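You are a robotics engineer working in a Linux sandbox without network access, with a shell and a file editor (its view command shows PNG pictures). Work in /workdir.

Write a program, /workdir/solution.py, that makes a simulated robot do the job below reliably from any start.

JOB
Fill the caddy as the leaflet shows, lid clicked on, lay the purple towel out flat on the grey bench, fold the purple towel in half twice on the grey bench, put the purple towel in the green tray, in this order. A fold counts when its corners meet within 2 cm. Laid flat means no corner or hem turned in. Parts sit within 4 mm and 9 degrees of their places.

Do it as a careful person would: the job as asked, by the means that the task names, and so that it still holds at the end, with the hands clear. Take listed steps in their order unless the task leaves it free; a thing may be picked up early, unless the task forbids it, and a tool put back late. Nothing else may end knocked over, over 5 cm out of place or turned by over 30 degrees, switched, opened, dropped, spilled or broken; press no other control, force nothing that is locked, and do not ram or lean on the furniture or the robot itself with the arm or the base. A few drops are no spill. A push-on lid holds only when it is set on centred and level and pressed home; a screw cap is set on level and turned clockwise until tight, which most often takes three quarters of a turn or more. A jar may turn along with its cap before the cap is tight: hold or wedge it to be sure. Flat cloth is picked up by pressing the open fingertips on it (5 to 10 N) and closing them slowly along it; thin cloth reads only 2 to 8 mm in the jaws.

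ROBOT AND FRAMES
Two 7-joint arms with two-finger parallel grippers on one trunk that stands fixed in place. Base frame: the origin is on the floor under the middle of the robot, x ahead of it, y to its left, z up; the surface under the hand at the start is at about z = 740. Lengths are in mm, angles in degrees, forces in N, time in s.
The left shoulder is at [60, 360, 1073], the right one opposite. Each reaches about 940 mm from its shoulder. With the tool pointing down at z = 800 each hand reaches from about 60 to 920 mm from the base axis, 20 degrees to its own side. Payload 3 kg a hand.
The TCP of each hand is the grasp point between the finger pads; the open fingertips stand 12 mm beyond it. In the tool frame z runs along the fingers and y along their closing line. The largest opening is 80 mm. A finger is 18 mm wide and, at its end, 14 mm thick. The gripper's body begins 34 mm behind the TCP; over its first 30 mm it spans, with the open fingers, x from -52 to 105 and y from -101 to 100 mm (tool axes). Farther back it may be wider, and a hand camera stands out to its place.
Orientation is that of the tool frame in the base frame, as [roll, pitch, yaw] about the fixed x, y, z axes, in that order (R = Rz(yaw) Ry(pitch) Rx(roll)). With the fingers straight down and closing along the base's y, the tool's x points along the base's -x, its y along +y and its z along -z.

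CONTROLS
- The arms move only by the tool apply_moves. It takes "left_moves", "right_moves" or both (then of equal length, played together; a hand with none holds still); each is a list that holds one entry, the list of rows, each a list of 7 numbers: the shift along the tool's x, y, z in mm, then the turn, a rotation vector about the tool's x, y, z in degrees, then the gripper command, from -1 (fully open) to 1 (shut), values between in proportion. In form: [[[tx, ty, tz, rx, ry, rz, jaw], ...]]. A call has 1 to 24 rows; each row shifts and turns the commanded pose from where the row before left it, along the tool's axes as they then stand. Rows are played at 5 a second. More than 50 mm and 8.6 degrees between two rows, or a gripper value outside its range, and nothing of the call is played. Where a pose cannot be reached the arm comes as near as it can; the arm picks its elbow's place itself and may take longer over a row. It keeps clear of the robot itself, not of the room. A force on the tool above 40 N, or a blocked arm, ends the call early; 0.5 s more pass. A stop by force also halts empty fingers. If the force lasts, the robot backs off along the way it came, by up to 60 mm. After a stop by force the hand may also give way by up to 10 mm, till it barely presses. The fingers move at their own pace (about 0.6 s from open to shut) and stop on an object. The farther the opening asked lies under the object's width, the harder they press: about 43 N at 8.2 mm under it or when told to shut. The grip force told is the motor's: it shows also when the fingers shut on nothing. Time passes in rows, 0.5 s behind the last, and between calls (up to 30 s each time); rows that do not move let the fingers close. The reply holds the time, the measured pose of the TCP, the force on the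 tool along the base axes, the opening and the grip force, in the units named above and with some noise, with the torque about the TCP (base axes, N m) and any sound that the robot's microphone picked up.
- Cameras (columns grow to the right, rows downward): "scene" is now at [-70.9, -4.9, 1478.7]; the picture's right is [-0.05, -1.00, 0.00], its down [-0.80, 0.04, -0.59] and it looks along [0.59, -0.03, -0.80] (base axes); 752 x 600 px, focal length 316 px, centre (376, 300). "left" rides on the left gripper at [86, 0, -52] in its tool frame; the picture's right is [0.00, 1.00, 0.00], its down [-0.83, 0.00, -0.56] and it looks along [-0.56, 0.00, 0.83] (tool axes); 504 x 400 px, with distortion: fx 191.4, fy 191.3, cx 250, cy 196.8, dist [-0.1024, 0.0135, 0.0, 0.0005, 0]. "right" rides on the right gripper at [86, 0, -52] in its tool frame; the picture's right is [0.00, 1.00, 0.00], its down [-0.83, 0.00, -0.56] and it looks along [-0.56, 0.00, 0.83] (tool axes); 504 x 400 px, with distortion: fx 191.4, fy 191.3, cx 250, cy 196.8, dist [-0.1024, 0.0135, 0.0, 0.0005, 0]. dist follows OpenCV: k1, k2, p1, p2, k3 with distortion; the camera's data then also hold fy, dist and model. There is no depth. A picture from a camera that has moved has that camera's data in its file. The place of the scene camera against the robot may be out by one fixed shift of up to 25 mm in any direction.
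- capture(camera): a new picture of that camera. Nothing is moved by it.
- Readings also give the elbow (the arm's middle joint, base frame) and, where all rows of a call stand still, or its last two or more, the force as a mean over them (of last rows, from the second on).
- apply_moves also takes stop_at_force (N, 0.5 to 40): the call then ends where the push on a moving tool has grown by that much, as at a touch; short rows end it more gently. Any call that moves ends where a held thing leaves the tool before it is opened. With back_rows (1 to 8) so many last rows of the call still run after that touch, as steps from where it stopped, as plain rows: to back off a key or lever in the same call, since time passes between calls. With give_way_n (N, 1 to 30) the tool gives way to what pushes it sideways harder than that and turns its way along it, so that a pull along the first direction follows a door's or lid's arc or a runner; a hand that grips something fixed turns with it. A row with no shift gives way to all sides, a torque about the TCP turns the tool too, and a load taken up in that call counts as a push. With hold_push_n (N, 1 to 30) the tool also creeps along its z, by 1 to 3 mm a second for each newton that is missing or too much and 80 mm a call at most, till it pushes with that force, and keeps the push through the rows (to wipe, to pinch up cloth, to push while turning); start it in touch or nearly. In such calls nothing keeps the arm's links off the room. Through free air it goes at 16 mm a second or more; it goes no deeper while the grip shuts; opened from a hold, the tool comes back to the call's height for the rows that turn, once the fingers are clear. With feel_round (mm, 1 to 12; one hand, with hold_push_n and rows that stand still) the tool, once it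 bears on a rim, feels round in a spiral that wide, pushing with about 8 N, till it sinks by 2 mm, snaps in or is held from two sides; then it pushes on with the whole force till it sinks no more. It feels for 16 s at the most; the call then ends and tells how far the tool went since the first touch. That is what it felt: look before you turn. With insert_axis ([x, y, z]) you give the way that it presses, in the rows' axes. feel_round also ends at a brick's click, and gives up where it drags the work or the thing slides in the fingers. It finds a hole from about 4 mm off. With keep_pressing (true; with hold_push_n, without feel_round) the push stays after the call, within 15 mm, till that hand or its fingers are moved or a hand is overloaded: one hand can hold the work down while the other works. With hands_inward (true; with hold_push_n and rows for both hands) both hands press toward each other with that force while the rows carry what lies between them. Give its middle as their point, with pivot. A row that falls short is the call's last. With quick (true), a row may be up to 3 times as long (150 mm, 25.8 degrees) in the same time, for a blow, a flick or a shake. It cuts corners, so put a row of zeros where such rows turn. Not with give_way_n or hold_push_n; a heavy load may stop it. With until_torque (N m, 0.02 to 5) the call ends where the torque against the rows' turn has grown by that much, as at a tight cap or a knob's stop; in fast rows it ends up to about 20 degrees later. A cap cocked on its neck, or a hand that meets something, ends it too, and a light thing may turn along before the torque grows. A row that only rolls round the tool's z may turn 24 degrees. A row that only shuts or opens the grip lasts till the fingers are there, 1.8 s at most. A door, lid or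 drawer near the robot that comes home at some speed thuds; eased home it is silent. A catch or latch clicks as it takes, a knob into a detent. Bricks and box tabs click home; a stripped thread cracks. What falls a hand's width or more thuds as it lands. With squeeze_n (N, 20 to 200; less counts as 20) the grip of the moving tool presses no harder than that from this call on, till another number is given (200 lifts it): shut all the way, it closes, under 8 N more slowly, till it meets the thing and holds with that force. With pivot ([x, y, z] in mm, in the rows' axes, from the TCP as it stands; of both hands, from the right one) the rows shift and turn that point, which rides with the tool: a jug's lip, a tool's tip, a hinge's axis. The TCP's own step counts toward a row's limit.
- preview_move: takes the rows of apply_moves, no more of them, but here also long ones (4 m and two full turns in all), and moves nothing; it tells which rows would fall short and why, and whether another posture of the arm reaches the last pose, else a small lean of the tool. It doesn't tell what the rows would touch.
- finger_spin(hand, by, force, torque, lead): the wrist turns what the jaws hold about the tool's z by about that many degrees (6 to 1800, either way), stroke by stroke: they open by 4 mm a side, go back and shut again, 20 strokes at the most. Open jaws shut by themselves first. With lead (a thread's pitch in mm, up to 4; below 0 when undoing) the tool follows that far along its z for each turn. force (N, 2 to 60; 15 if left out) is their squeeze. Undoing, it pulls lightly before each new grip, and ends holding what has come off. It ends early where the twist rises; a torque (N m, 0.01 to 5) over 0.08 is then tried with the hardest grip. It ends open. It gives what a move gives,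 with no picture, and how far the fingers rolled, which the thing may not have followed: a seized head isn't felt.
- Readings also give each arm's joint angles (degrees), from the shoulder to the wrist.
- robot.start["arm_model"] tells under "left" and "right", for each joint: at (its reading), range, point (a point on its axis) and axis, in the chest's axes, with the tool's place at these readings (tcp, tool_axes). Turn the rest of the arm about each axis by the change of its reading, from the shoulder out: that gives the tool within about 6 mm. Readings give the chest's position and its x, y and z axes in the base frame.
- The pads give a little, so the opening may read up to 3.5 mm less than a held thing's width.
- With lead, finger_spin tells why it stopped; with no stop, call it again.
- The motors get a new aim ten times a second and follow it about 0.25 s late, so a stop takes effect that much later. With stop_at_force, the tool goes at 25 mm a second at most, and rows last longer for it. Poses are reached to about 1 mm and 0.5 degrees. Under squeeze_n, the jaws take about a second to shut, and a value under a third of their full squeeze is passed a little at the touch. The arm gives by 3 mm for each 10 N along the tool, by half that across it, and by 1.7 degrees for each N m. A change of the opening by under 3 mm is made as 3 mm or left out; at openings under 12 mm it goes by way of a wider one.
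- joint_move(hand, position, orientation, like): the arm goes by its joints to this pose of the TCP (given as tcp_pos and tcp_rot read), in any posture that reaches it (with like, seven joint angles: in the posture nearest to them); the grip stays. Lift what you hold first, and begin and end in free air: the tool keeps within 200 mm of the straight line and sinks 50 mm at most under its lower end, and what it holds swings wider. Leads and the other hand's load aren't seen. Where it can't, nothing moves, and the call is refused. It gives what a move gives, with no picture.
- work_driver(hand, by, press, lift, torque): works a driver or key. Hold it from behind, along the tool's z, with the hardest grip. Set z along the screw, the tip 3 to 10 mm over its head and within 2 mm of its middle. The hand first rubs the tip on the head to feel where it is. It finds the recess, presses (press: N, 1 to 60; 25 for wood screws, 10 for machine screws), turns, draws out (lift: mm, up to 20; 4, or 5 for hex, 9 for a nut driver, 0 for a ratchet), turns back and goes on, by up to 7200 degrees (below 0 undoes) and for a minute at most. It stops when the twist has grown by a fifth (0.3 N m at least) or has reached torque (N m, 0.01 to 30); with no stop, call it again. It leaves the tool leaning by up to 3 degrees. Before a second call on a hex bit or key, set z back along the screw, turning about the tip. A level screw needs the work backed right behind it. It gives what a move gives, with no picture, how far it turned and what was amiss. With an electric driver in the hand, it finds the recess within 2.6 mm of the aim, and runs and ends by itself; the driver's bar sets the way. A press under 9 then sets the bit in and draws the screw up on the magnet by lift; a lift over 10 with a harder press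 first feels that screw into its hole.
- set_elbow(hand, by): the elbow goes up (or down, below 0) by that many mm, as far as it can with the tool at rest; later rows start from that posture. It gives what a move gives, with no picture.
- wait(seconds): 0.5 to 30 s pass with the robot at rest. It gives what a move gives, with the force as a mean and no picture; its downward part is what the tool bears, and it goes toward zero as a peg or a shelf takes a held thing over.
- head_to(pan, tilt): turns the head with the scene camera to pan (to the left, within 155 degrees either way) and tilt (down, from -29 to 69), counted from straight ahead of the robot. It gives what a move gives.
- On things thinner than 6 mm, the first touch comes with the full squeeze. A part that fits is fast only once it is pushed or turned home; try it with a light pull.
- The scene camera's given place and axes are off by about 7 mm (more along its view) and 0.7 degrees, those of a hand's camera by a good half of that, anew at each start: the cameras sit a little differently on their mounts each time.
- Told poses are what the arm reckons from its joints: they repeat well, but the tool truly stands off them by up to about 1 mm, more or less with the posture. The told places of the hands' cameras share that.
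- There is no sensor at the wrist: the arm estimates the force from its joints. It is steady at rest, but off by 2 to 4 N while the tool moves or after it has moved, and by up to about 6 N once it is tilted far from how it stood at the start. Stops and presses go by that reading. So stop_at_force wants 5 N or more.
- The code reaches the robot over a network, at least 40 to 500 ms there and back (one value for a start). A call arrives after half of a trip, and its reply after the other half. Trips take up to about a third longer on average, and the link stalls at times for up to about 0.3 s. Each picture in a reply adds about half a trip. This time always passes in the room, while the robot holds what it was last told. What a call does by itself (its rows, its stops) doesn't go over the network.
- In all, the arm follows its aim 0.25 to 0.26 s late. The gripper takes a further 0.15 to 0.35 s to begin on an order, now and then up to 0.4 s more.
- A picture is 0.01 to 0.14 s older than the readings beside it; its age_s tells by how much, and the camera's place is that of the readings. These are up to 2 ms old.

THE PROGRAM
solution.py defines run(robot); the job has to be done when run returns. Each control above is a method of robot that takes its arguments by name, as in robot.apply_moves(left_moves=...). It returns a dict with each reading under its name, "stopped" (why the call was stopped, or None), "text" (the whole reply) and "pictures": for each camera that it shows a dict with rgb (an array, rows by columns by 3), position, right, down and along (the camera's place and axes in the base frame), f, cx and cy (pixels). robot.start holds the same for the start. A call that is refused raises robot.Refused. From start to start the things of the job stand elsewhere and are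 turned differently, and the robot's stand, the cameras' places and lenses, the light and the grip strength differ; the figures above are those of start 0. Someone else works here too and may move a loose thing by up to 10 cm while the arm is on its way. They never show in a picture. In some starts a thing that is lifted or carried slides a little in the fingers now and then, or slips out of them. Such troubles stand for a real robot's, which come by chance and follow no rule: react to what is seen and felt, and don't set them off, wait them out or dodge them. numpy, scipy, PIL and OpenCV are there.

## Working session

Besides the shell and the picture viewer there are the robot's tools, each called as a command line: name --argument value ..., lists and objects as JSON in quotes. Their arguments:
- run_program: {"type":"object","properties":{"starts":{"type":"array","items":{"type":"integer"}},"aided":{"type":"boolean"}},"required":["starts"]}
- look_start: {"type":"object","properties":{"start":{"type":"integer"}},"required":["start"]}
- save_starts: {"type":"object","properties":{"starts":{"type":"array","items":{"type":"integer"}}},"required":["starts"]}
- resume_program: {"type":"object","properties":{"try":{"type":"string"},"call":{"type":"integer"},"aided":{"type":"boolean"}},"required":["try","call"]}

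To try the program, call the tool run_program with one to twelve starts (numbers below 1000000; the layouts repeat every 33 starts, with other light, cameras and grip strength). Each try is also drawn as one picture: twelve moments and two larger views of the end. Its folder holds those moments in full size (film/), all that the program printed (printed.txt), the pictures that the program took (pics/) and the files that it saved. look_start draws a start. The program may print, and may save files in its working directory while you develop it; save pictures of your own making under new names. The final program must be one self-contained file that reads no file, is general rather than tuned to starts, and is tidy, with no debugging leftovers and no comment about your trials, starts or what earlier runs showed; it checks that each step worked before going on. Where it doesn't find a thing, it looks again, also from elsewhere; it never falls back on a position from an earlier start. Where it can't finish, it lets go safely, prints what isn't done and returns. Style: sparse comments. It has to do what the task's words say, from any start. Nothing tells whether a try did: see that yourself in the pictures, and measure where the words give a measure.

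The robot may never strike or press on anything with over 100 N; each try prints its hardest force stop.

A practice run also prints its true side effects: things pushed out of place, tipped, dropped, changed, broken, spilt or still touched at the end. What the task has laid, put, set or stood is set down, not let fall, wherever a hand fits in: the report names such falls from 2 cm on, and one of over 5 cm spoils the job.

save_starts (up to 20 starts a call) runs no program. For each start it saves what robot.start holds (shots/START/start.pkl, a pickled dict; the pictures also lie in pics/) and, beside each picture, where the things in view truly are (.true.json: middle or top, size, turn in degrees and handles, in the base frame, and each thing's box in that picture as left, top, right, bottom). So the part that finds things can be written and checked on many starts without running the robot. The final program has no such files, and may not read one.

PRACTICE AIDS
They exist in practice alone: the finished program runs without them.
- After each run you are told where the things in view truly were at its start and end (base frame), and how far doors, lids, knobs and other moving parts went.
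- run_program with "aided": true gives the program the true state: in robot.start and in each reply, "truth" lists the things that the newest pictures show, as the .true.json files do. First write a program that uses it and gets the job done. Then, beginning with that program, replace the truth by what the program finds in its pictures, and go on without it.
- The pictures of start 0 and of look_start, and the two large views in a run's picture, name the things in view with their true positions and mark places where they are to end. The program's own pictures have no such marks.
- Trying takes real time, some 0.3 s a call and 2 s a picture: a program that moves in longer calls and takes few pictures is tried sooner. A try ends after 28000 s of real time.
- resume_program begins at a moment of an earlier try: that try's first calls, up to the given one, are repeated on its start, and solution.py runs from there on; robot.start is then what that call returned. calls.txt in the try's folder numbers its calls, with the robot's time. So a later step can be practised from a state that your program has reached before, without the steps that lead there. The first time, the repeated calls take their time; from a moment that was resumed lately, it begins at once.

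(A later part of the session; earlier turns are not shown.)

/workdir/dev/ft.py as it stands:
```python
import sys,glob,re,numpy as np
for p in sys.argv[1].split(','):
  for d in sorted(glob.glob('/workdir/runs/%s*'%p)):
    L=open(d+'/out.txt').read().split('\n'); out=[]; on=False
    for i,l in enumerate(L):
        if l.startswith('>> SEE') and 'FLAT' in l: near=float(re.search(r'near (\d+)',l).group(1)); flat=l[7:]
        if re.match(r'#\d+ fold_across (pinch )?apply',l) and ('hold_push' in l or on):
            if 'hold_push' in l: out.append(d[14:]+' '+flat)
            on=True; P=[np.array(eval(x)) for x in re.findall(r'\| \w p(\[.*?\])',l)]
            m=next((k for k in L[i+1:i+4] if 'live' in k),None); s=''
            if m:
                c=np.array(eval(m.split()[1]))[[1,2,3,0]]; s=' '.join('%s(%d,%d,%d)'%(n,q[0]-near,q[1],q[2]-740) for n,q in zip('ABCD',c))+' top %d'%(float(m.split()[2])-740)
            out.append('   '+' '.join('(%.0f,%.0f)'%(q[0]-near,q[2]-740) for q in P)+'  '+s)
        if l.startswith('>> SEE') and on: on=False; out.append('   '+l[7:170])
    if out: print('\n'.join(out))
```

View /workdir/runs/091_start382/film.png

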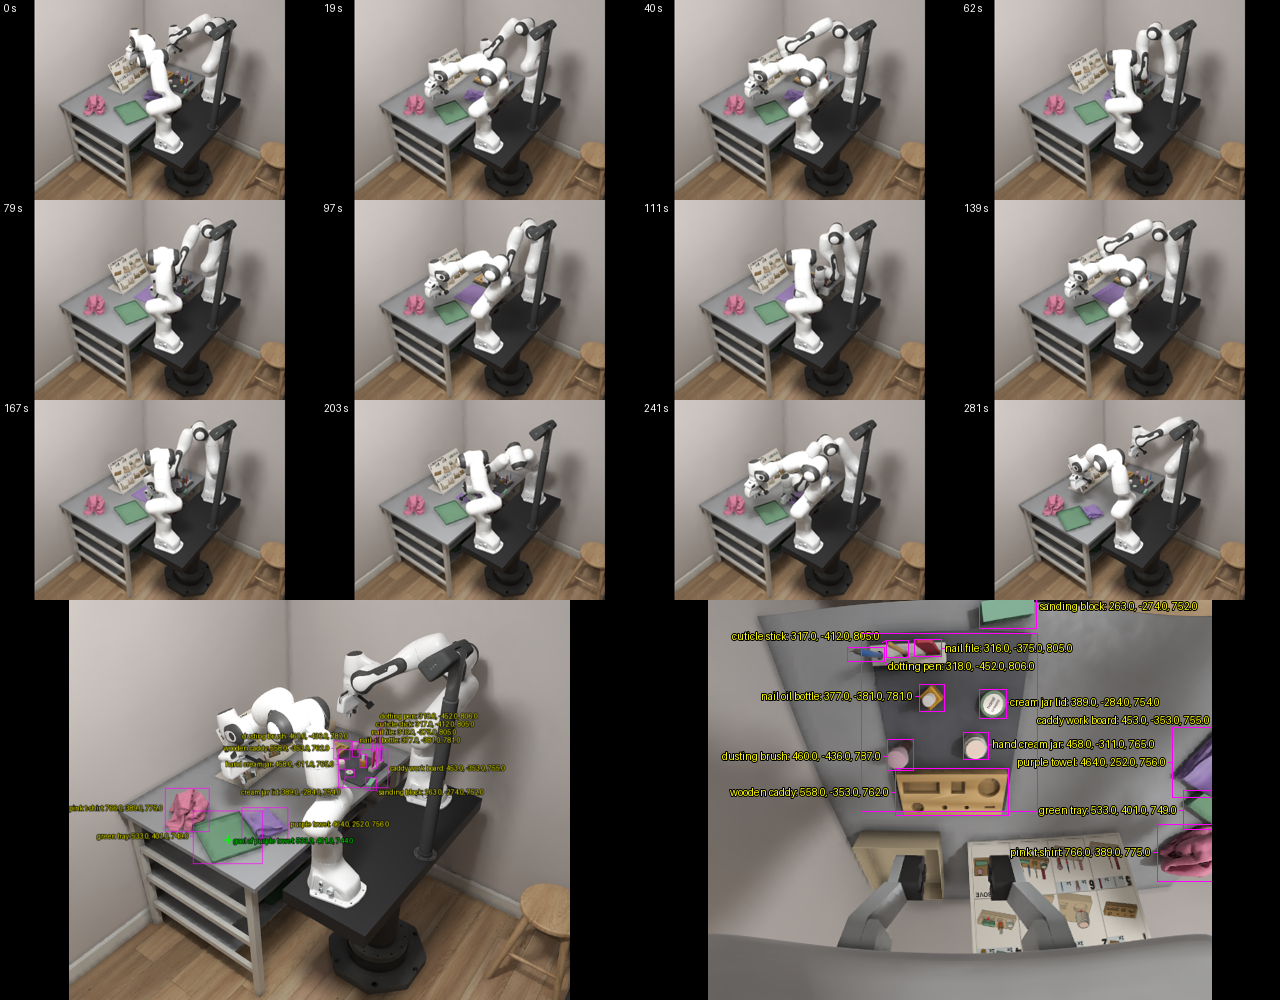

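```bash
cd /workdir; python3 dev/ft.py 091_start382,091_start380,091_start378,091_start364 | cut -c1-200; sed -n '/SEE #102/,$p' runs/091_start382/out.txt | cut -c1-220
```

```text
091_start382 #74 [339,280] y0 b5 a1.00 | FLAT [[-31,134,3],[-28,-139,4],[308,-139,6],[305,139,9]] near 288 0.99 9.0
   (139,16) (141,16)  A(-5,-215,3) B(289,-204,6) C(286,75,9) D(-11,62,3) top 17
   (138,47) (140,47)  A(2,-215,4) B(281,-204,6) C(278,75,9) D(-4,62,3) top 48
   (24,189) (24,189)  A(-9,-212,28) B(11,-203,26) C(7,73,26) D(-11,63,30) top 191
   (238,24) (238,24)  A(81,-212,5) B(119,-202,3) C(119,74,3) D(85,65,3) top 25
   (238,24) (238,24)  A(82,-211,4) B(120,-201,3) C(119,74,3) D(85,66,3) top 15
   (255,149) (256,149)  A(82,-211,4) B(120,-201,3) C(119,74,3) D(85,66,3) top 15
   #92 [170,293] y-0 b13 a0.51 sq0.1 true-0.6 | STRIP right [38,10] left [34,8] z[3,3] w[166,165] 0.52 15.0
091_start380 #39 [339,279] y2 b7 a1.00 | FLAT [[307,147,4],[310,-132,5],[-26,-138,3],[-29,133,3]] near 286 1.0 7.0
   (137,16) (141,16)  A(292,-93,5) B(-7,-105,3) C(-1,173,3) D(288,186,4) top 18
   (135,46) (141,47)  A(284,-92,5) B(-1,-103,3) C(4,174,3) D(281,186,4) top 49
   (24,189) (25,190)  A(16,-95,25) B(-1,-102,32) C(0,173,47) D(20,179,27) top 193
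   (237,24) (238,24)  A(90,-96,3) B(81,-101,7) C(104,176,9) D(93,182,3) top 26
   (237,23) (238,24)  A(91,-98,3) B(82,-103,7) C(101,174,9) D(90,179,3) top 23
   (256,148) (257,149)  A(91,-98,3) B(82,-103,7) C(101,174,9) D(90,179,3) top 22
   #56 [174,285] y0 b11 a0.50 sq-0.7 true0.2 | STRIP right [-9,-5] left [11,-5] z[7,9] w[170,159] 0.52 22.0
091_start378 #39 [341,279] y1 b6 a1.00 | FLAT [[312,143,4],[313,-135,5],[-24,-137,3],[-25,137,3]] near 285 1.0 7.0
   (144,17) (146,16)  A(295,-147,5) B(-6,-159,3) C(-6,120,3) D(295,131,4) top 19
091_start378 #39 [341,279] y1 b6 a1.00 | FLAT [[312,143,4],[313,-135,5],[-24,-137,3],[-25,137,3]] near 285 1.0 7.0
   (144,16) (146,16)  A(294,-147,5) B(-6,-159,3) C(-5,120,3) D(294,131,4) top 18
   (143,47) (146,48)  A(285,-147,5) B(2,-159,3) C(2,119,3) D(287,129,4) top 50
   (24,191) (25,191)  A(11,-145,27) B(-8,-162,34) C(-6,116,34) D(12,129,28) top 193
   (216,23) (217,25)  A(73,-145,3) B(60,-162,3) C(60,117,3) D(75,131,3) top 27
   (216,24) (217,25)  A(73,-146,3) B(60,-162,3) C(59,116,3) D(74,130,3) top 20
   (234,150) (235,151)  A(73,-146,3) B(60,-162,3) C(59,116,3) D(74,130,3) top 19
   #58 [174,292] y1 b15 a0.52 sq0.2 true-0.2 | STRIP right [-13,-16] left [-15,-14] z[3,3] w[169,167] 0.53 19.0
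091_start364 #39 [339,278] y3 b6 a0.99 | FLAT [[306,146,6],[317,-131,3],[-19,-143,3],[-29,127,3]] near 289 1.0 8.0
   (139,16) (147,16)  A(297,-90,3) B(2,-111,3) C(-11,167,3) D(286,188,6) top 19
   (138,47) (147,48)  A(289,-90,3) B(12,-114,3) C(-5,163,3) D(278,187,6) top 49
   (25,190) (26,191)  A(8,-94,27) B(2,-104,29) C(-5,171,31) D(11,180,29) top 192
   (217,24) (216,25)  A(64,-94,3) B(58,-103,6) C(60,174,6) D(68,182,3) top 26
   (216,23) (216,25)  A(65,-94,3) B(59,-103,6) C(60,174,5) D(69,182,3) top 17
   (235,149) (235,150)  A(65,-94,3) B(59,-104,6) C(60,174,5) D(69,182,3) top 17
   #56 [175,287] y0 b10 a0.52 sq-0.3 true-0.8 | STRIP right [-6,-10] left [-9,-8] z[6,5] w[171,170] 0.54 17.0
>> SEE #102 [172,151] y0 b12 a0.26 | PACK B[38,10] C[8,25] D[0,1] z[3,3,56,11] spread 39 0.28 56.0
#103 see_tray apply  t=254.2  | r p[430.0, -341.1, 1037.8] f[1, -1, -1] gap 34.7 gf 0 q[9, -29, -6, 153, -3, 57, 6] e-380 real 687
     live [[370,-205,751],[370,-206,743],[408,-196,743],[378,-181,796]] 796.0
#104 see_tray apply  t=256.2  | l p[531.7, 250.8, 990.8] f[1, 0, 0] gap 30.2 gf 0 q[4, 6, 8, 121, 3, 73, 11] e341 real 691
     live [[370,-205,751],[370,-206,743],[408,-196,743],[378,-181,796]] 796.0
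TRAY [253.57358652 212.91076318] (array([ 0.8672282 , -4.72154097]), 0.1)
#106 draw_in pinch apply  t=258.3  | l p[532.0, 251.4, 990.8] f[1, 1, 1] gap 52.1 gf 0 q[4, 6, 8, 121, 3, 72, 10] e341 real 695
     live [[370,-205,751],[370,-206,743],[408,-196,743],[378,-181,796]] 796.0
#107 draw_in pinch apply  t=261.2  | l p[449.0, -69.5, 848.8] f[-1, 0, 0] gap 52.1 gf 0 q[30, 24, 17, 126, 0, 23, 45] e239 real 699
     live [[370,-205,751],[370,-206,743],[408,-196,743],[378,-181,796]] 796.0
#109 draw_in pinch apply  t=263.6  | l p[449.1, -68.7, 768.3] f[0, 1, 1] gap 52.1 gf 0 q[32, 35, 14, 124, -2, 14, 46] e211 real 704
     live [[370,-205,750],[370,-206,743],[408,-196,743],[379,-179,797]] 797.0
#110 draw_in pinch apply {'hold_push_n': 10} t=268.6  | l p[451.0, -88.9, 761.9] f[0, 2, 10] gap 8.7 gf 31 q[15, 43, 30, 126, 0, 0, 36] e249 real 726
     live [[378,-215,750],[378,-217,743],[416,-204,743],[381,-189,790]] 790.0
#111 draw_in pinch apply  t=269.9  | l p[449.3, -88.5, 785.5] f[0, 1, -1] gap 7.6 gf 28 q[14, 39, 32, 127, 1, 2, 36] e256 real 734
     live [[378,-216,751],[379,-217,743],[417,-204,743],[376,-195,772]] 795.0
GAPS draw_in pinch [7.6]
#112 draw_in apply  t=275.8  | l p[486.3, 295.7, 779.8] f[1, -1, 1] gap 7.6 gf 28 q[-8, 20, 13, 148, -18, 13, 0] e367 real 769
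     live [[364,219,753],[365,217,743],[404,213,743],[372,238,774]] 789.0
#113 draw_in apply  t=278.2  | l p[485.9, 296.1, 849.6] f[1, 0, 0] gap 40.3 gf 0 q[-14, 7, 22, 151, -6, 23, -9] e358 real 781
     live [[363,218,751],[363,216,743],[403,212,743],[371,237,775]] 790.0
#114 see_towel apply  t=280.0  | l p[531.2, 251.8, 960.4] f[1, 1, 0] gap 40.3 gf 0 q[-10, 9, 22, 123, 1, 68, 12] e351 real 783
     live [[363,218,751],[363,216,743],[403,212,743],[371,237,775]] 790.0
>> SEE #115 [176,143] y-23 b13 a0.25 | PACK B[38,12] C[-1,22] D[-1,2] z[3,3,35,11] spread 41 0.26 50.0
```

```bash
cd /workdir; sed -n '/SEE #72/,/SEE #87/p' runs/091_start365/out.txt | cut -c1-250; grep -h "GAPS draw_in" runs/091*/out.txt runs/090*/out.txt runs/089*/out.txt | tr '\n' ' '; cat src/30_view.py | head -120; cat dev/off.py
```

```text
>> SEE #72 [340,279] y-2 b4 a1.00 | FLAT [[-23,141,3],[-35,-132,5],[301,-150,9],[312,128,10]] near 290 1.0 10.0
>> VAR (20, 192)
#73 fold_across pinch apply  t=146.5  | r p[519.9, 39.8, 999.7] f[0, -2, -2] gap 45.6 gf 0 q[18, 26, 23, 95, 3, 77, 39] e-266 real 411
     live [[267,182,743],[255,-91,745],[591,-109,749],[602,169,750]] 750.0
#74 fold_across pinch joint  t=149.1  | r p[392.4, 2.9, 784.6] f[1, 0, 1] gap 45.6 gf 0 q[65, 35, -23, 117, 34, 62, 73] e-152 real 416
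     live [[267,182,743],[255,-91,745],[591,-109,749],[602,169,750]] 750.0
#75 fold_across pinch joint  t=151.4  | r p[425.7, -79.0, 839.1] f[-1, -1, -2] gap 45.6 gf 0 q[115, 43, -72, 140, 64, 46, 107] e-115 real 421
     live [[275,165,743],[261,-111,744],[598,-119,749],[596,159,750]] 752.0
#76 fold_across pinch apply  t=152.7  | l p[429.7, 430.1, 1040.4] f[2, 0, 0] gap 44.5 gf 0 q[2, -29, -13, 152, -8, 57, -5] e382 real 423
     live [[275,165,743],[261,-111,744],[598,-119,749],[596,159,750]] 752.0
#77 fold_across pinch apply  t=156.4  | l p[434.3, 154.2, 838.5] f[0, -2, -1] gap 44.5 gf 0 q[34, 8, -5, 151, 2, 21, -84] e296 real 428
     live [[275,165,743],[261,-111,744],[598,-119,749],[596,159,750]] 752.0
>> MOVED
>> FAIL fold_across pinch Slip() [44.5, 45.6]
>> FAIL fold_across Slip() [44.5, 45.6]
#79 recover apply  t=157.6  | l p[434.2, 154.4, 878.6] f[1, -2, 0] gap 44.5 gf 0 q[34, 1, -6, 151, 0, 28, -83] e317 real 431
     live [[275,165,743],[261,-111,744],[598,-119,749],[596,159,750]] 752.0
#80 recover apply  t=161.2  | l p[429.0, 430.5, 1040.3] f[0, 1, 0] gap 44.5 gf 0 q[2, -29, -12, 152, -7, 57, -5] e380 real 437
     live [[275,165,743],[261,-111,744],[598,-119,749],[596,159,750]] 752.0
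#81 recover apply  t=162.1  | r p[425.9, -78.9, 879.1] f[1, -1, -2] gap 45.6 gf 0 q[122, 40, -80, 140, 58, 49, 110] e-135 real 438
     live [[275,165,743],[261,-111,744],[598,-119,749],[596,159,750]] 752.0
#82 recover joint  t=164.8  | r p[391.2, -179.1, 867.0] f[-1, 0, 0] gap 45.6 gf 0 q[59, 5, -37, 147, 29, 53, 57] e-305 real 443
     live [[275,165,743],[261,-111,744],[598,-119,749],[596,159,750]] 752.0
#83 recover joint  t=167.2  | r p[430.1, -340.6, 1039.9] f[1, 0, 0] gap 45.6 gf 0 q[3, -29, 0, 153, 0, 57, 3] e-364 real 447
     live [[275,165,743],[261,-111,744],[598,-119,749],[596,159,750]] 752.0
#84 see_towel apply  t=169.9  | r p[503.0, 41.2, 921.4] f[0, -2, 1] gap 45.6 gf 0 q[22, 28, 19, 102, 4, 67, 38] e-253 real 451
     live [[275,165,743],[261,-111,744],[598,-119,749],[596,159,750]] 752.0
#86 see_towel apply  t=171.2  | r p[496.3, 22.6, 981.8] f[-1, -1, -3] gap 45.6 gf 0 q[20, 21, 19, 104, 6, 72, 37] e-271 real 454
     live [[275,165,743],[261,-111,744],[598,-119,749],[596,159,750]] 752.0
>> SEE #87 [335,280] y-1 b9 a0.97 | FLAT [[-15,124,3],[-29,-152,4],[308,-160,9],[306,118,10]] near 290 0.98 12.0
GAPS draw_in pinch [10.9] GAPS draw_in pinch [9.5] GAPS draw_in pinch [8.6] GAPS draw_in pinch [11.2] GAPS draw_in pinch [9.9] GAPS draw_in pinch [9.9] GAPS draw_in pinch [10.6] GAPS draw_in pinch [7.6] GAPS draw_in pinch [9.2] GAPS draw_in pinch [8.8] GAPS draw_in pinch [10.1] GAPS draw_in pinch [11.0] GAPS draw_in pinch [8.9] GAPS draw_in pinch [9.6] GAPS draw_in pinch [8.8] GAPS draw_in pinch [9.2] GAPS draw_in pinch [10.0] GAPS draw_in pinch [9.5] GAPS draw_in pinch [9.5] GAPS draw_in pinch [8.8] GAPS draw_in pinch [9.5] GAPS draw_in pinch [9.5] 

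# ---------------------------------------------------------------- pictures

# Hue and saturation, or a range of saturations.
COLOURS = {"wood": (36, 0.47), "cream": (22, 0.14), "white": (45, 0.05), "leaf": (122, 0.19), "mint": (142, 0.28), "amber": (38, 0.66),
           "pink": (338, 0.18), "maroon": (5, 0.28), "red": (347, 0.60), "blue": (216, 0.28, 0.65)}
PALE = ("cream", "white")


class Piece:
    """A convex piece of a thing, or a flat mark on it."""

    def __init__(self, points, colour=None):
        self.points, self.colour = points, colour
        self.solid = np.ptp(points[:, 2]) > 0.5
        if self.solid:
            self.faces = np.unique(ConvexHull(points).equations.round(3), axis=0)

    def hides(self, pose, eye, points):
        back = pose.inv()
        eye = back(eye)
        rays = back(points) - eye
        lengths = np.linalg.norm(rays, axis=1)
        slope = rays / lengths[:, None] @ self.faces[:, :3].T
        cuts = -(self.faces[:, :3] @ eye + self.faces[:, 3]) / np.where(slope == 0, 1e-9, slope)
        enter, leave = np.where(slope < 0, cuts, 0).max(1), np.where(slope >= 0, cuts, np.inf).min(1)
        return (enter < leave) & (enter < lengths - 4)


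FINGER = [Piece(cuboid(9, 7, -9, 11) + [0, 7, 0]), Piece(np.vstack([cuboid(9, 7, -6) + [0, 10, 0], cuboid(11, 10, -26, -36) + [0, 17, 0]]))]
PALM = Piece(cuboid(21, 130, -35, -70))


class View:
    """One picture of a hand camera. The hand's mount correction is applied to its told place."""

    def __init__(self, picture, hand, tool, gap):
        self.hand, self.tool = hand, tool
        self.told = Pose(picture["position"], Rotation.from_matrix(np.array([picture[k] for k in ("right", "down", "along")]).T).as_matrix())
        self.matrix = np.array([[picture["f"], 0, picture["cx"]], [0, picture.get("fy", picture["f"]), picture["cy"]], [0, 0, 1]], float)
        self.dist = np.array(picture.get("dist", np.zeros(5)), float)
        self.gripper = [(PALM, tool)] + [(piece, tool * Pose([0, side * gap / 2, 0], yawed(90 - 90 * side))) for side in (1, -1) for piece in FINGER]
        rgb = cv2.GaussianBlur(picture["rgb"].astype(np.float32), (0, 0), 0.6)
        hand.casts.append(self.colour_cast(rgb))
        self.rgb = rgb / np.exp(np.median(hand.casts, axis=0)).astype(np.float32)
        self.hue, self.sat, self.val = cv2.split(cv2.cvtColor(cv2.GaussianBlur(self.rgb, (0, 0), 0.7) / 255, cv2.COLOR_RGB2HSV))
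        self.maps = {}

    @staticmethod
    def colour_cast(rgb):
        """Takes the commonest near-neutral tint for grey."""
        samples = rgb[:260:4, ::4].reshape(-1, 3) + 1
        tints = np.log(samples) - np.log(samples).mean(1, keepdims=True)
        grey = np.zeros(3)
        for spread in (0.25, 0.12, 0.07):
            weights = np.exp(-((tints - grey) ** 2).sum(1) / spread ** 2) * (samples.mean(1) > 25) + 1e-9
            grey = weights @ tints / weights.sum()
        return grey

    def likeness(self, colour):
        if colour not in self.maps:
            hue, *depths = COLOURS[colour]
            angle, sat = np.radians(self.hue - hue), np.clip(self.sat, depths[0], depths[-1])
            depth, tint = self.sat * np.cos(angle) - sat, self.sat * np.sin(angle)
            self.maps[colour] = 1 / (1 + ((depth / (0.05 + 0.27 * sat)) ** 2 + (tint / (0.045 + 0.12 * sat)) ** 2) ** 2)
        return self.maps[colour]

    def camera(self, mount=None):
        mount = self.hand.mount if mount is None else mount
        return self.told * Pose(mount[:3], turn(mount[3:]))

    def rays(self, points, mount=None):
        local = self.camera(mount).inv()(points)
        return np.clip(local[..., :2] / np.maximum(local[..., 2:], 1), -2.5, 2.5)

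    def pixels(self, points, mount=None):
        x, y = np.moveaxis(self.rays(points, mount), -1, 0)
        k1, k2, p1, p2, k3 = self.dist
        r = x * x + y * y
        gain = 1 + r * (k1 + r * (k2 + r * k3))
        x, y = x * gain + 2 * p1 * x * y + p2 * (r + 2 * x * x), y * gain + p1 * (r + 2 * y * y) + 2 * p2 * x * y
        return np.stack([x, y], -1) * self.matrix.diagonal()[:2] + self.matrix[:2, 2]

    def on_level(self, pixels, z):
        flat = cv2.undistortPointsIter(np.asarray(pixels, float).reshape(-1, 1, 2), self.matrix, self.dist, None, None, (3, 30, 1e-4))[:, 0]
        camera = self.camera()
        rays = np.c_[flat, np.ones(len(flat))] @ camera.R.T
        return (camera.p + rays * ((z - camera.p[2]) / np.minimum(rays[:, 2:], -0.05)))[:, :2]

    @staticmethod
    def sample(image, pixels):
        return cv2.remap(np.asarray(image, np.float32), np.asarray(pixels, np.float32), None, cv2.INTER_LINEAR, borderMode=cv2.BORDER_REPLICATE)

    def shows(self, points, screens=()):
        """Which points are in the picture, and not behind the gripper or the screens."""
        pixels, eye = self.pixels(points), self.camera().p
        seen = np.all((pixels > 3) & (pixels < np.array(self.val.shape[::-1]) - 4), axis=-1)
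        for piece, pose in [*self.gripper, *screens]:
            seen &= ~piece.hides(pose, eye, points)
        return seen

    def coloured(self, hue, spread, sat=0.25, val=0.08):
        return (np.abs(wrap(self.hue - hue)) < spread) & (self.sat > sat) & (self.val > val)

    def contour(self, piece, pose, screens):
        """Visible points on a piece's outline, with the outward directions in the picture."""
        corners = pose(piece.points)
        corners = corners[hull_order(self.rays(corners))]
        corners = np.vstack([corners, corners[:1]])
        run = vec(0, np.cumsum(np.linalg.norm(np.diff(self.pixels(corners), axis=0), axis=1) + 1e-6))
        count = int(np.clip(run[-1] / 3, 12, 110))
        stations = (np.arange(count) + 0.5) * run[-1] / count
        points, ahead = (np.stack([np.interp(at, run, axis) for axis in corners.T], 1) for at in (stations, stations + 0.2))
        tangent = self.pixels(ahead) - self.pixels(points)
        normals = tangent[:, ::-1] * [1, -1] / (np.linalg.norm(tangent, axis=1, keepdims=True) + 1e-9)
        margin = 1.2 * normals @ self.camera().R[:, :2].T
        screens = [screen for screen in screens if screen[0] is not piece]
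        seen = self.shows(np.vstack([points + margin, points - margin]), screens).reshape(2, -1).all(0)
        return points[seen], normals[seen], count
"""offline helpers"""
import glob,pickle,types,sys
src=''.join(open(f).read() for f in sorted(glob.glob('/workdir/src/*.py')))
open('/tmp/allsrc.py','w').write(src); sys.path.insert(0,'/tmp')
from allsrc import *
def pose_of(rd,h): return Pose(rd[h+'_tcp_pos'],Rotation.from_euler('xyz',rd[h+'_tcp_rot'],degrees=True).as_matrix())
def load(d):
    L=pickle.load(open(d+'/log.pkl','rb')); hands={h:types.SimpleNamespace(mount=np.zeros(6),casts=[],name=h) for h in('left','right')}; out=[]
    for tag,cam,rep,rd in L:
        if cam=='scene': continue
        v=View(rep['pictures'][cam],hands[cam],pose_of(rd,cam),rd[cam+'_finger_gap']); v.tag=tag; v.cam=cam; v.rd=rd; v.truth={t['name']:t for t in rep.get('truth',[]) if 'centre' in t}; out.append(v)
    return out
def start_views(s):
    st=pickle.load(open('/workdir/shots/%d/start.pkl'%s,'rb'))
    return [View(st['pictures'][h],types.SimpleNamespace(mount=np.zeros(6),casts=[],name=h),pose_of(st,h),80) for h in('left','right')]
TRUTH=pickle.load(open('/workdir/truth.pkl','rb'))
def runs(p): return sorted(glob.glob('/workdir/runs/%s*'%p),key=lambda s:int(s.split('start')[1]))
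def bgr(v): return np.clip(v.rgb[...,::-1],0,255).astype(np.uint8).copy()
def tile(ims,cols,sc=1,name='/workdir/pics/a.png'):
    h=max(i.shape[0] for i in ims); w=max(i.shape[1] for i in ims)
    ims=[cv2.copyMakeBorder(i,0,h-i.shape[0],0,w-i.shape[1],0) for i in ims]
    while len(ims)%cols: ims.append(ims[0]*0)
    im=np.vstack([np.hstack(ims[i:i+cols]) for i in range(0,len(ims),cols)])
    cv2.imwrite(name,cv2.resize(im,None,fx=sc,fy=sc,interpolation=cv2.INTER_AREA if sc<1 else cv2.INTER_CUBIC))
np.set_printoptions(precision=1,suppress=True,linewidth=200)
```

```bash
cd /workdir; cat dev/sim.py; sed -n 120,202p src/30_view.py
```

```text
"""sim.py layouts: planner-only dry run with true poses"""
from shapes import *
import p1,time,sys
from p1 import ypr
class Robot:
    class Refused(Exception): pass
    def __init__(self,s):
        self.start=pickle.load(open('/workdir/shots/%d/start.pkl'%s,'rb')); self.st=dict(self.start); self.n=self.nj=0; self.rng=np.random.default_rng(s); self.width=0; self.bad=0
        self.ch={h:Chain(self.start['arm_model'][h],np.array(self.start['chest position'])) for h in ('left','right')}
        self.P={h:pose_of(self.st,h) for h in self.ch}
    def put(self,h,p,q=None):
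        self.P[h]=p; q,e=self.ch[h].converge(self.st[h+'_joint angles'] if q is None else q,p,rounds=4)
        self.bad+=e>3 or self.ch[h].slack(q)<-1
        self.st[h+'_tcp_pos']=p.p.tolist(); self.st[h+'_tcp_rot']=Rotation.from_matrix(p.R).as_euler('xyz',degrees=True).tolist(); self.st[h+'_joint angles']=q.tolist()
    def apply_moves(self,**k):
        for h in self.ch:
            for r in k.get(h+'_moves',[[]])[0]:
                self.put(h,self.P[h]*Pose(r[:3],turn(r[3:6])))
                o=40*(1-r[6]); self.st[h+'_finger_gap']=max(o,self.width-1); self.st[h+'_grasp_force']=20*(o<self.width-1)
            if h+'_moves' in k and norm(np.sum(k[h+'_moves'][0],0)[:3])>60:
                q=np.array(self.st[h+'_joint angles']); d=self.rng.normal(0,3); q2=self.ch[h].converge(q+[d,0,-d,0,0,0,0],self.P[h],rounds=4)[0]
                if self.ch[h].slack(q2)>0: self.st[h+'_joint angles']=q2.tolist()
        if 'hold_push_n' in k: self.P['right']=self.P['right']*Pose([0,0,.3*k['hold_push_n']])
        self.n+=1; return dict(self.st,stopped=None,text='snap')
    def joint_move(self,hand,position,orientation,like):
        self.nj+=1; self.put(hand,Pose(position,Rotation.from_euler('xyz',orientation,degrees=True).as_matrix()),like); return dict(self.st,stopped=None,text='')
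def go(s):
    F=p1.setup(s); R=Robot(s); F.hand.rig.robot=R; out=[]; t0=time.time()
    Hand.look=lambda self:types.SimpleNamespace(tool=self.pose)
    F.survey=lambda:0; F.review=lambda *a:0; F.track_caddy=lambda *a:True; F.measure=lambda p,v:(p.pose,.8); F.in_hand=lambda p,g,h,v,s,b:h; F.disturbed=lambda:[]
    def lab(p): F.label_known=True
    F.find_label=lab; pk,pl,ins=F.pick_up,F.plan,F.install
    def pick(p,g):
        R.width=g.width; pick=p.pose*g.tool
        if F.c>22: out.append('%s c%d %s%s'%(p.name,F.c,ypr(pick.R),' w%d'%g.width if p.name=='block' else ''))
        return pk(p,g)
    def plan(p,goals):
        r=pl(p,goals); F.c=min(r[0],999) if goals[0].p[0]>510 else min(F.c,r[0]+20); return r
    mr=F.make_room
    F.make_room=lambda p:(out.append('ROOM for '+p.name),mr(p))[1]
    def install(p):
        try: ins(p)
        except Trouble as e: out.append('[%s: %s]'%(p.name,str(e)[:44])); raise
    F.pick_up,F.plan,F.install=pick,plan,install; w=F.room.withdraw
    F.room.withdraw=lambda h:(out.append('WITHDRAW'),w(h))[1]
    try: F.room.park(F.hand.rig.left); F.run(); F.room.park(F.hand)
    except Trouble as e: out.append('FAILED '+str(e))
    return '%d j%d%s %s %.0fs'%(s,R.nj,' BAD%d'%R.bad if R.bad else '',' | '.join(out),time.time()-t0)
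if __name__=='__main__':
    from multiprocessing import Pool
    for l in Pool(2).imap(go,[int(a) for a in sys.argv[1:]] or [s for s in range(33) if s!=15]): print(l,flush=True)
        return points[seen], normals[seen], count

    def edges(self, piece, points, normals, reach):
        """Along each normal: how far off the likeliest edge of the piece lies, in pixels, and how well it fits."""
        span = np.ceil(np.clip(reach * self.matrix[0, 0] / norm(points.mean(0) - self.camera().p), 1.5, 14))
        steps = np.arange(-span - 2, span + 2.1, 0.5)
        lines = self.pixels(points)[:, None] + normals[:, None] * steps[:, None]
        sideways = normals[:, None, ::-1] * [1, -1]
        profile = np.log(sum(self.sample(self.rgb, lines + k * sideways) for k in (-1, 0, 1)) / 3 + 12)
        change = profile[:, :-8] - profile[:, 8:]
        merit = np.minimum(np.linalg.norm(change, axis=2) / 0.22, 1)
        if piece.colour:
            inside = self.sample(self.likeness(piece.colour), lines)
            merit *= inside[:, :-8] * (change.sum(2) > 0 if piece.colour in PALE else 1 - 0.6 * inside[:, 8:])
        profile = np.exp(profile)
        slope = np.linalg.norm(profile[:, 2:] - profile[:, :-2], axis=2)
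        before, here, after = slope[:, 2:-4], slope[:, 3:-3], slope[:, 4:-2]
        peaks = (here >= before) & (here >= after)
        ranks = peaks * merit * np.sqrt(here) * np.exp(-(steps[4:-4] / span) ** 2)
        best = np.arange(len(points)), ranks.argmax(1)
        shift = 0.25 * (before - after)[best] / np.minimum((before + after - 2 * here)[best], -1e-6)
        return steps[4:-4][best[1]] + np.clip(shift, -0.5, 0.5), merit[best] * peaks[best]


def blobs(mask, least):
    labels, count = ndimage.label(mask)
    sizes = np.bincount(labels.ravel(), minlength=count + 1)
    return [labels == i for i in np.argsort(-sizes) if i and sizes[i] >= least]


def outline(mask):
    contours = cv2.findContours(mask.astype(np.uint8), cv2.RETR_EXTERNAL, cv2.CHAIN_APPROX_NONE)[0]
    return max(contours, key=len)[:, 0].astype(float)


def area(polygon):
    return float(cv2.contourArea(np.asarray(polygon, np.float32)))


def fit(pieces, pose, views, spread, screens=(), anchor=None, reaches=(6, 3, 1.5, 1), calibrate=False):
    """Draws a thing's outlines onto the edges in the views. Returns its pose and the share of the outline that was found.

    spread is how far it may move along and about the anchor's axes; calibrate corrects the camera's mount too."""
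    anchor = anchor or Pose(pose.p)
    hand, local = views[0].hand, anchor.inv() * pose
    spread = vec(spread, [4, 4, 4, 0.4, 0.4, 0.4] if calibrate else [])
    x, score = vec(np.zeros(6), hand.mount if calibrate else []), 0.0

    def placed(x):
        return anchor * Pose(x[:3], turn(x[3:6])) * local

    for reach in reaches:
        pose, seen, merits, whole = placed(x), [], [], 0
        hiding = [*screens, *((piece, pose) for piece in pieces if piece.solid)]
        for view in views:
            found = []
            for piece in pieces:
                points, normals, count = view.contour(piece, pose, hiding)
                whole += count
                if len(points):
                    offsets, merit = view.edges(piece, points, normals, reach)
                    found.append(np.c_[pose.inv()(points), normals, view.pixels(points) + normals * offsets[:, None]])
                    merits.append(merit)
            if found:
                seen.append((view, np.vstack(found)))
        if not seen:
            return pose, 0.0

        def misses(x):
            return np.hstack([((view.pixels(placed(x)(found[:, :3]), x[6:] if calibrate else None) - found[:, 5:]) * found[:, 3:5]).sum(1)
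                              for view, found in seen])

        merit, miss = np.hstack(merits), misses(x)
        slopes = np.stack([(misses(x + 0.01 * e) - miss) / 0.01 for e in np.eye(len(x))], 1)
        step = np.zeros(len(x))
        for tolerance in (reach + 0.5, 0.5 * reach + 0.4, 0.3 * reach + 0.4, 0.2 * reach + 0.4):
            weighted = slopes.T * (merit / (1 + ((miss + slopes @ step) / tolerance) ** 2))
            step = -np.linalg.solve(weighted @ slopes + np.diag(spread ** -2), weighted @ miss + x / spread ** 2)
        x = x + step
        score = float((merit * (np.abs(miss + slopes @ step) < 1.5)).sum() / max(len(merit), 0.3 * whole))
        if calibrate:
            hand.mount = x[6:]
    return placed(x), score
```

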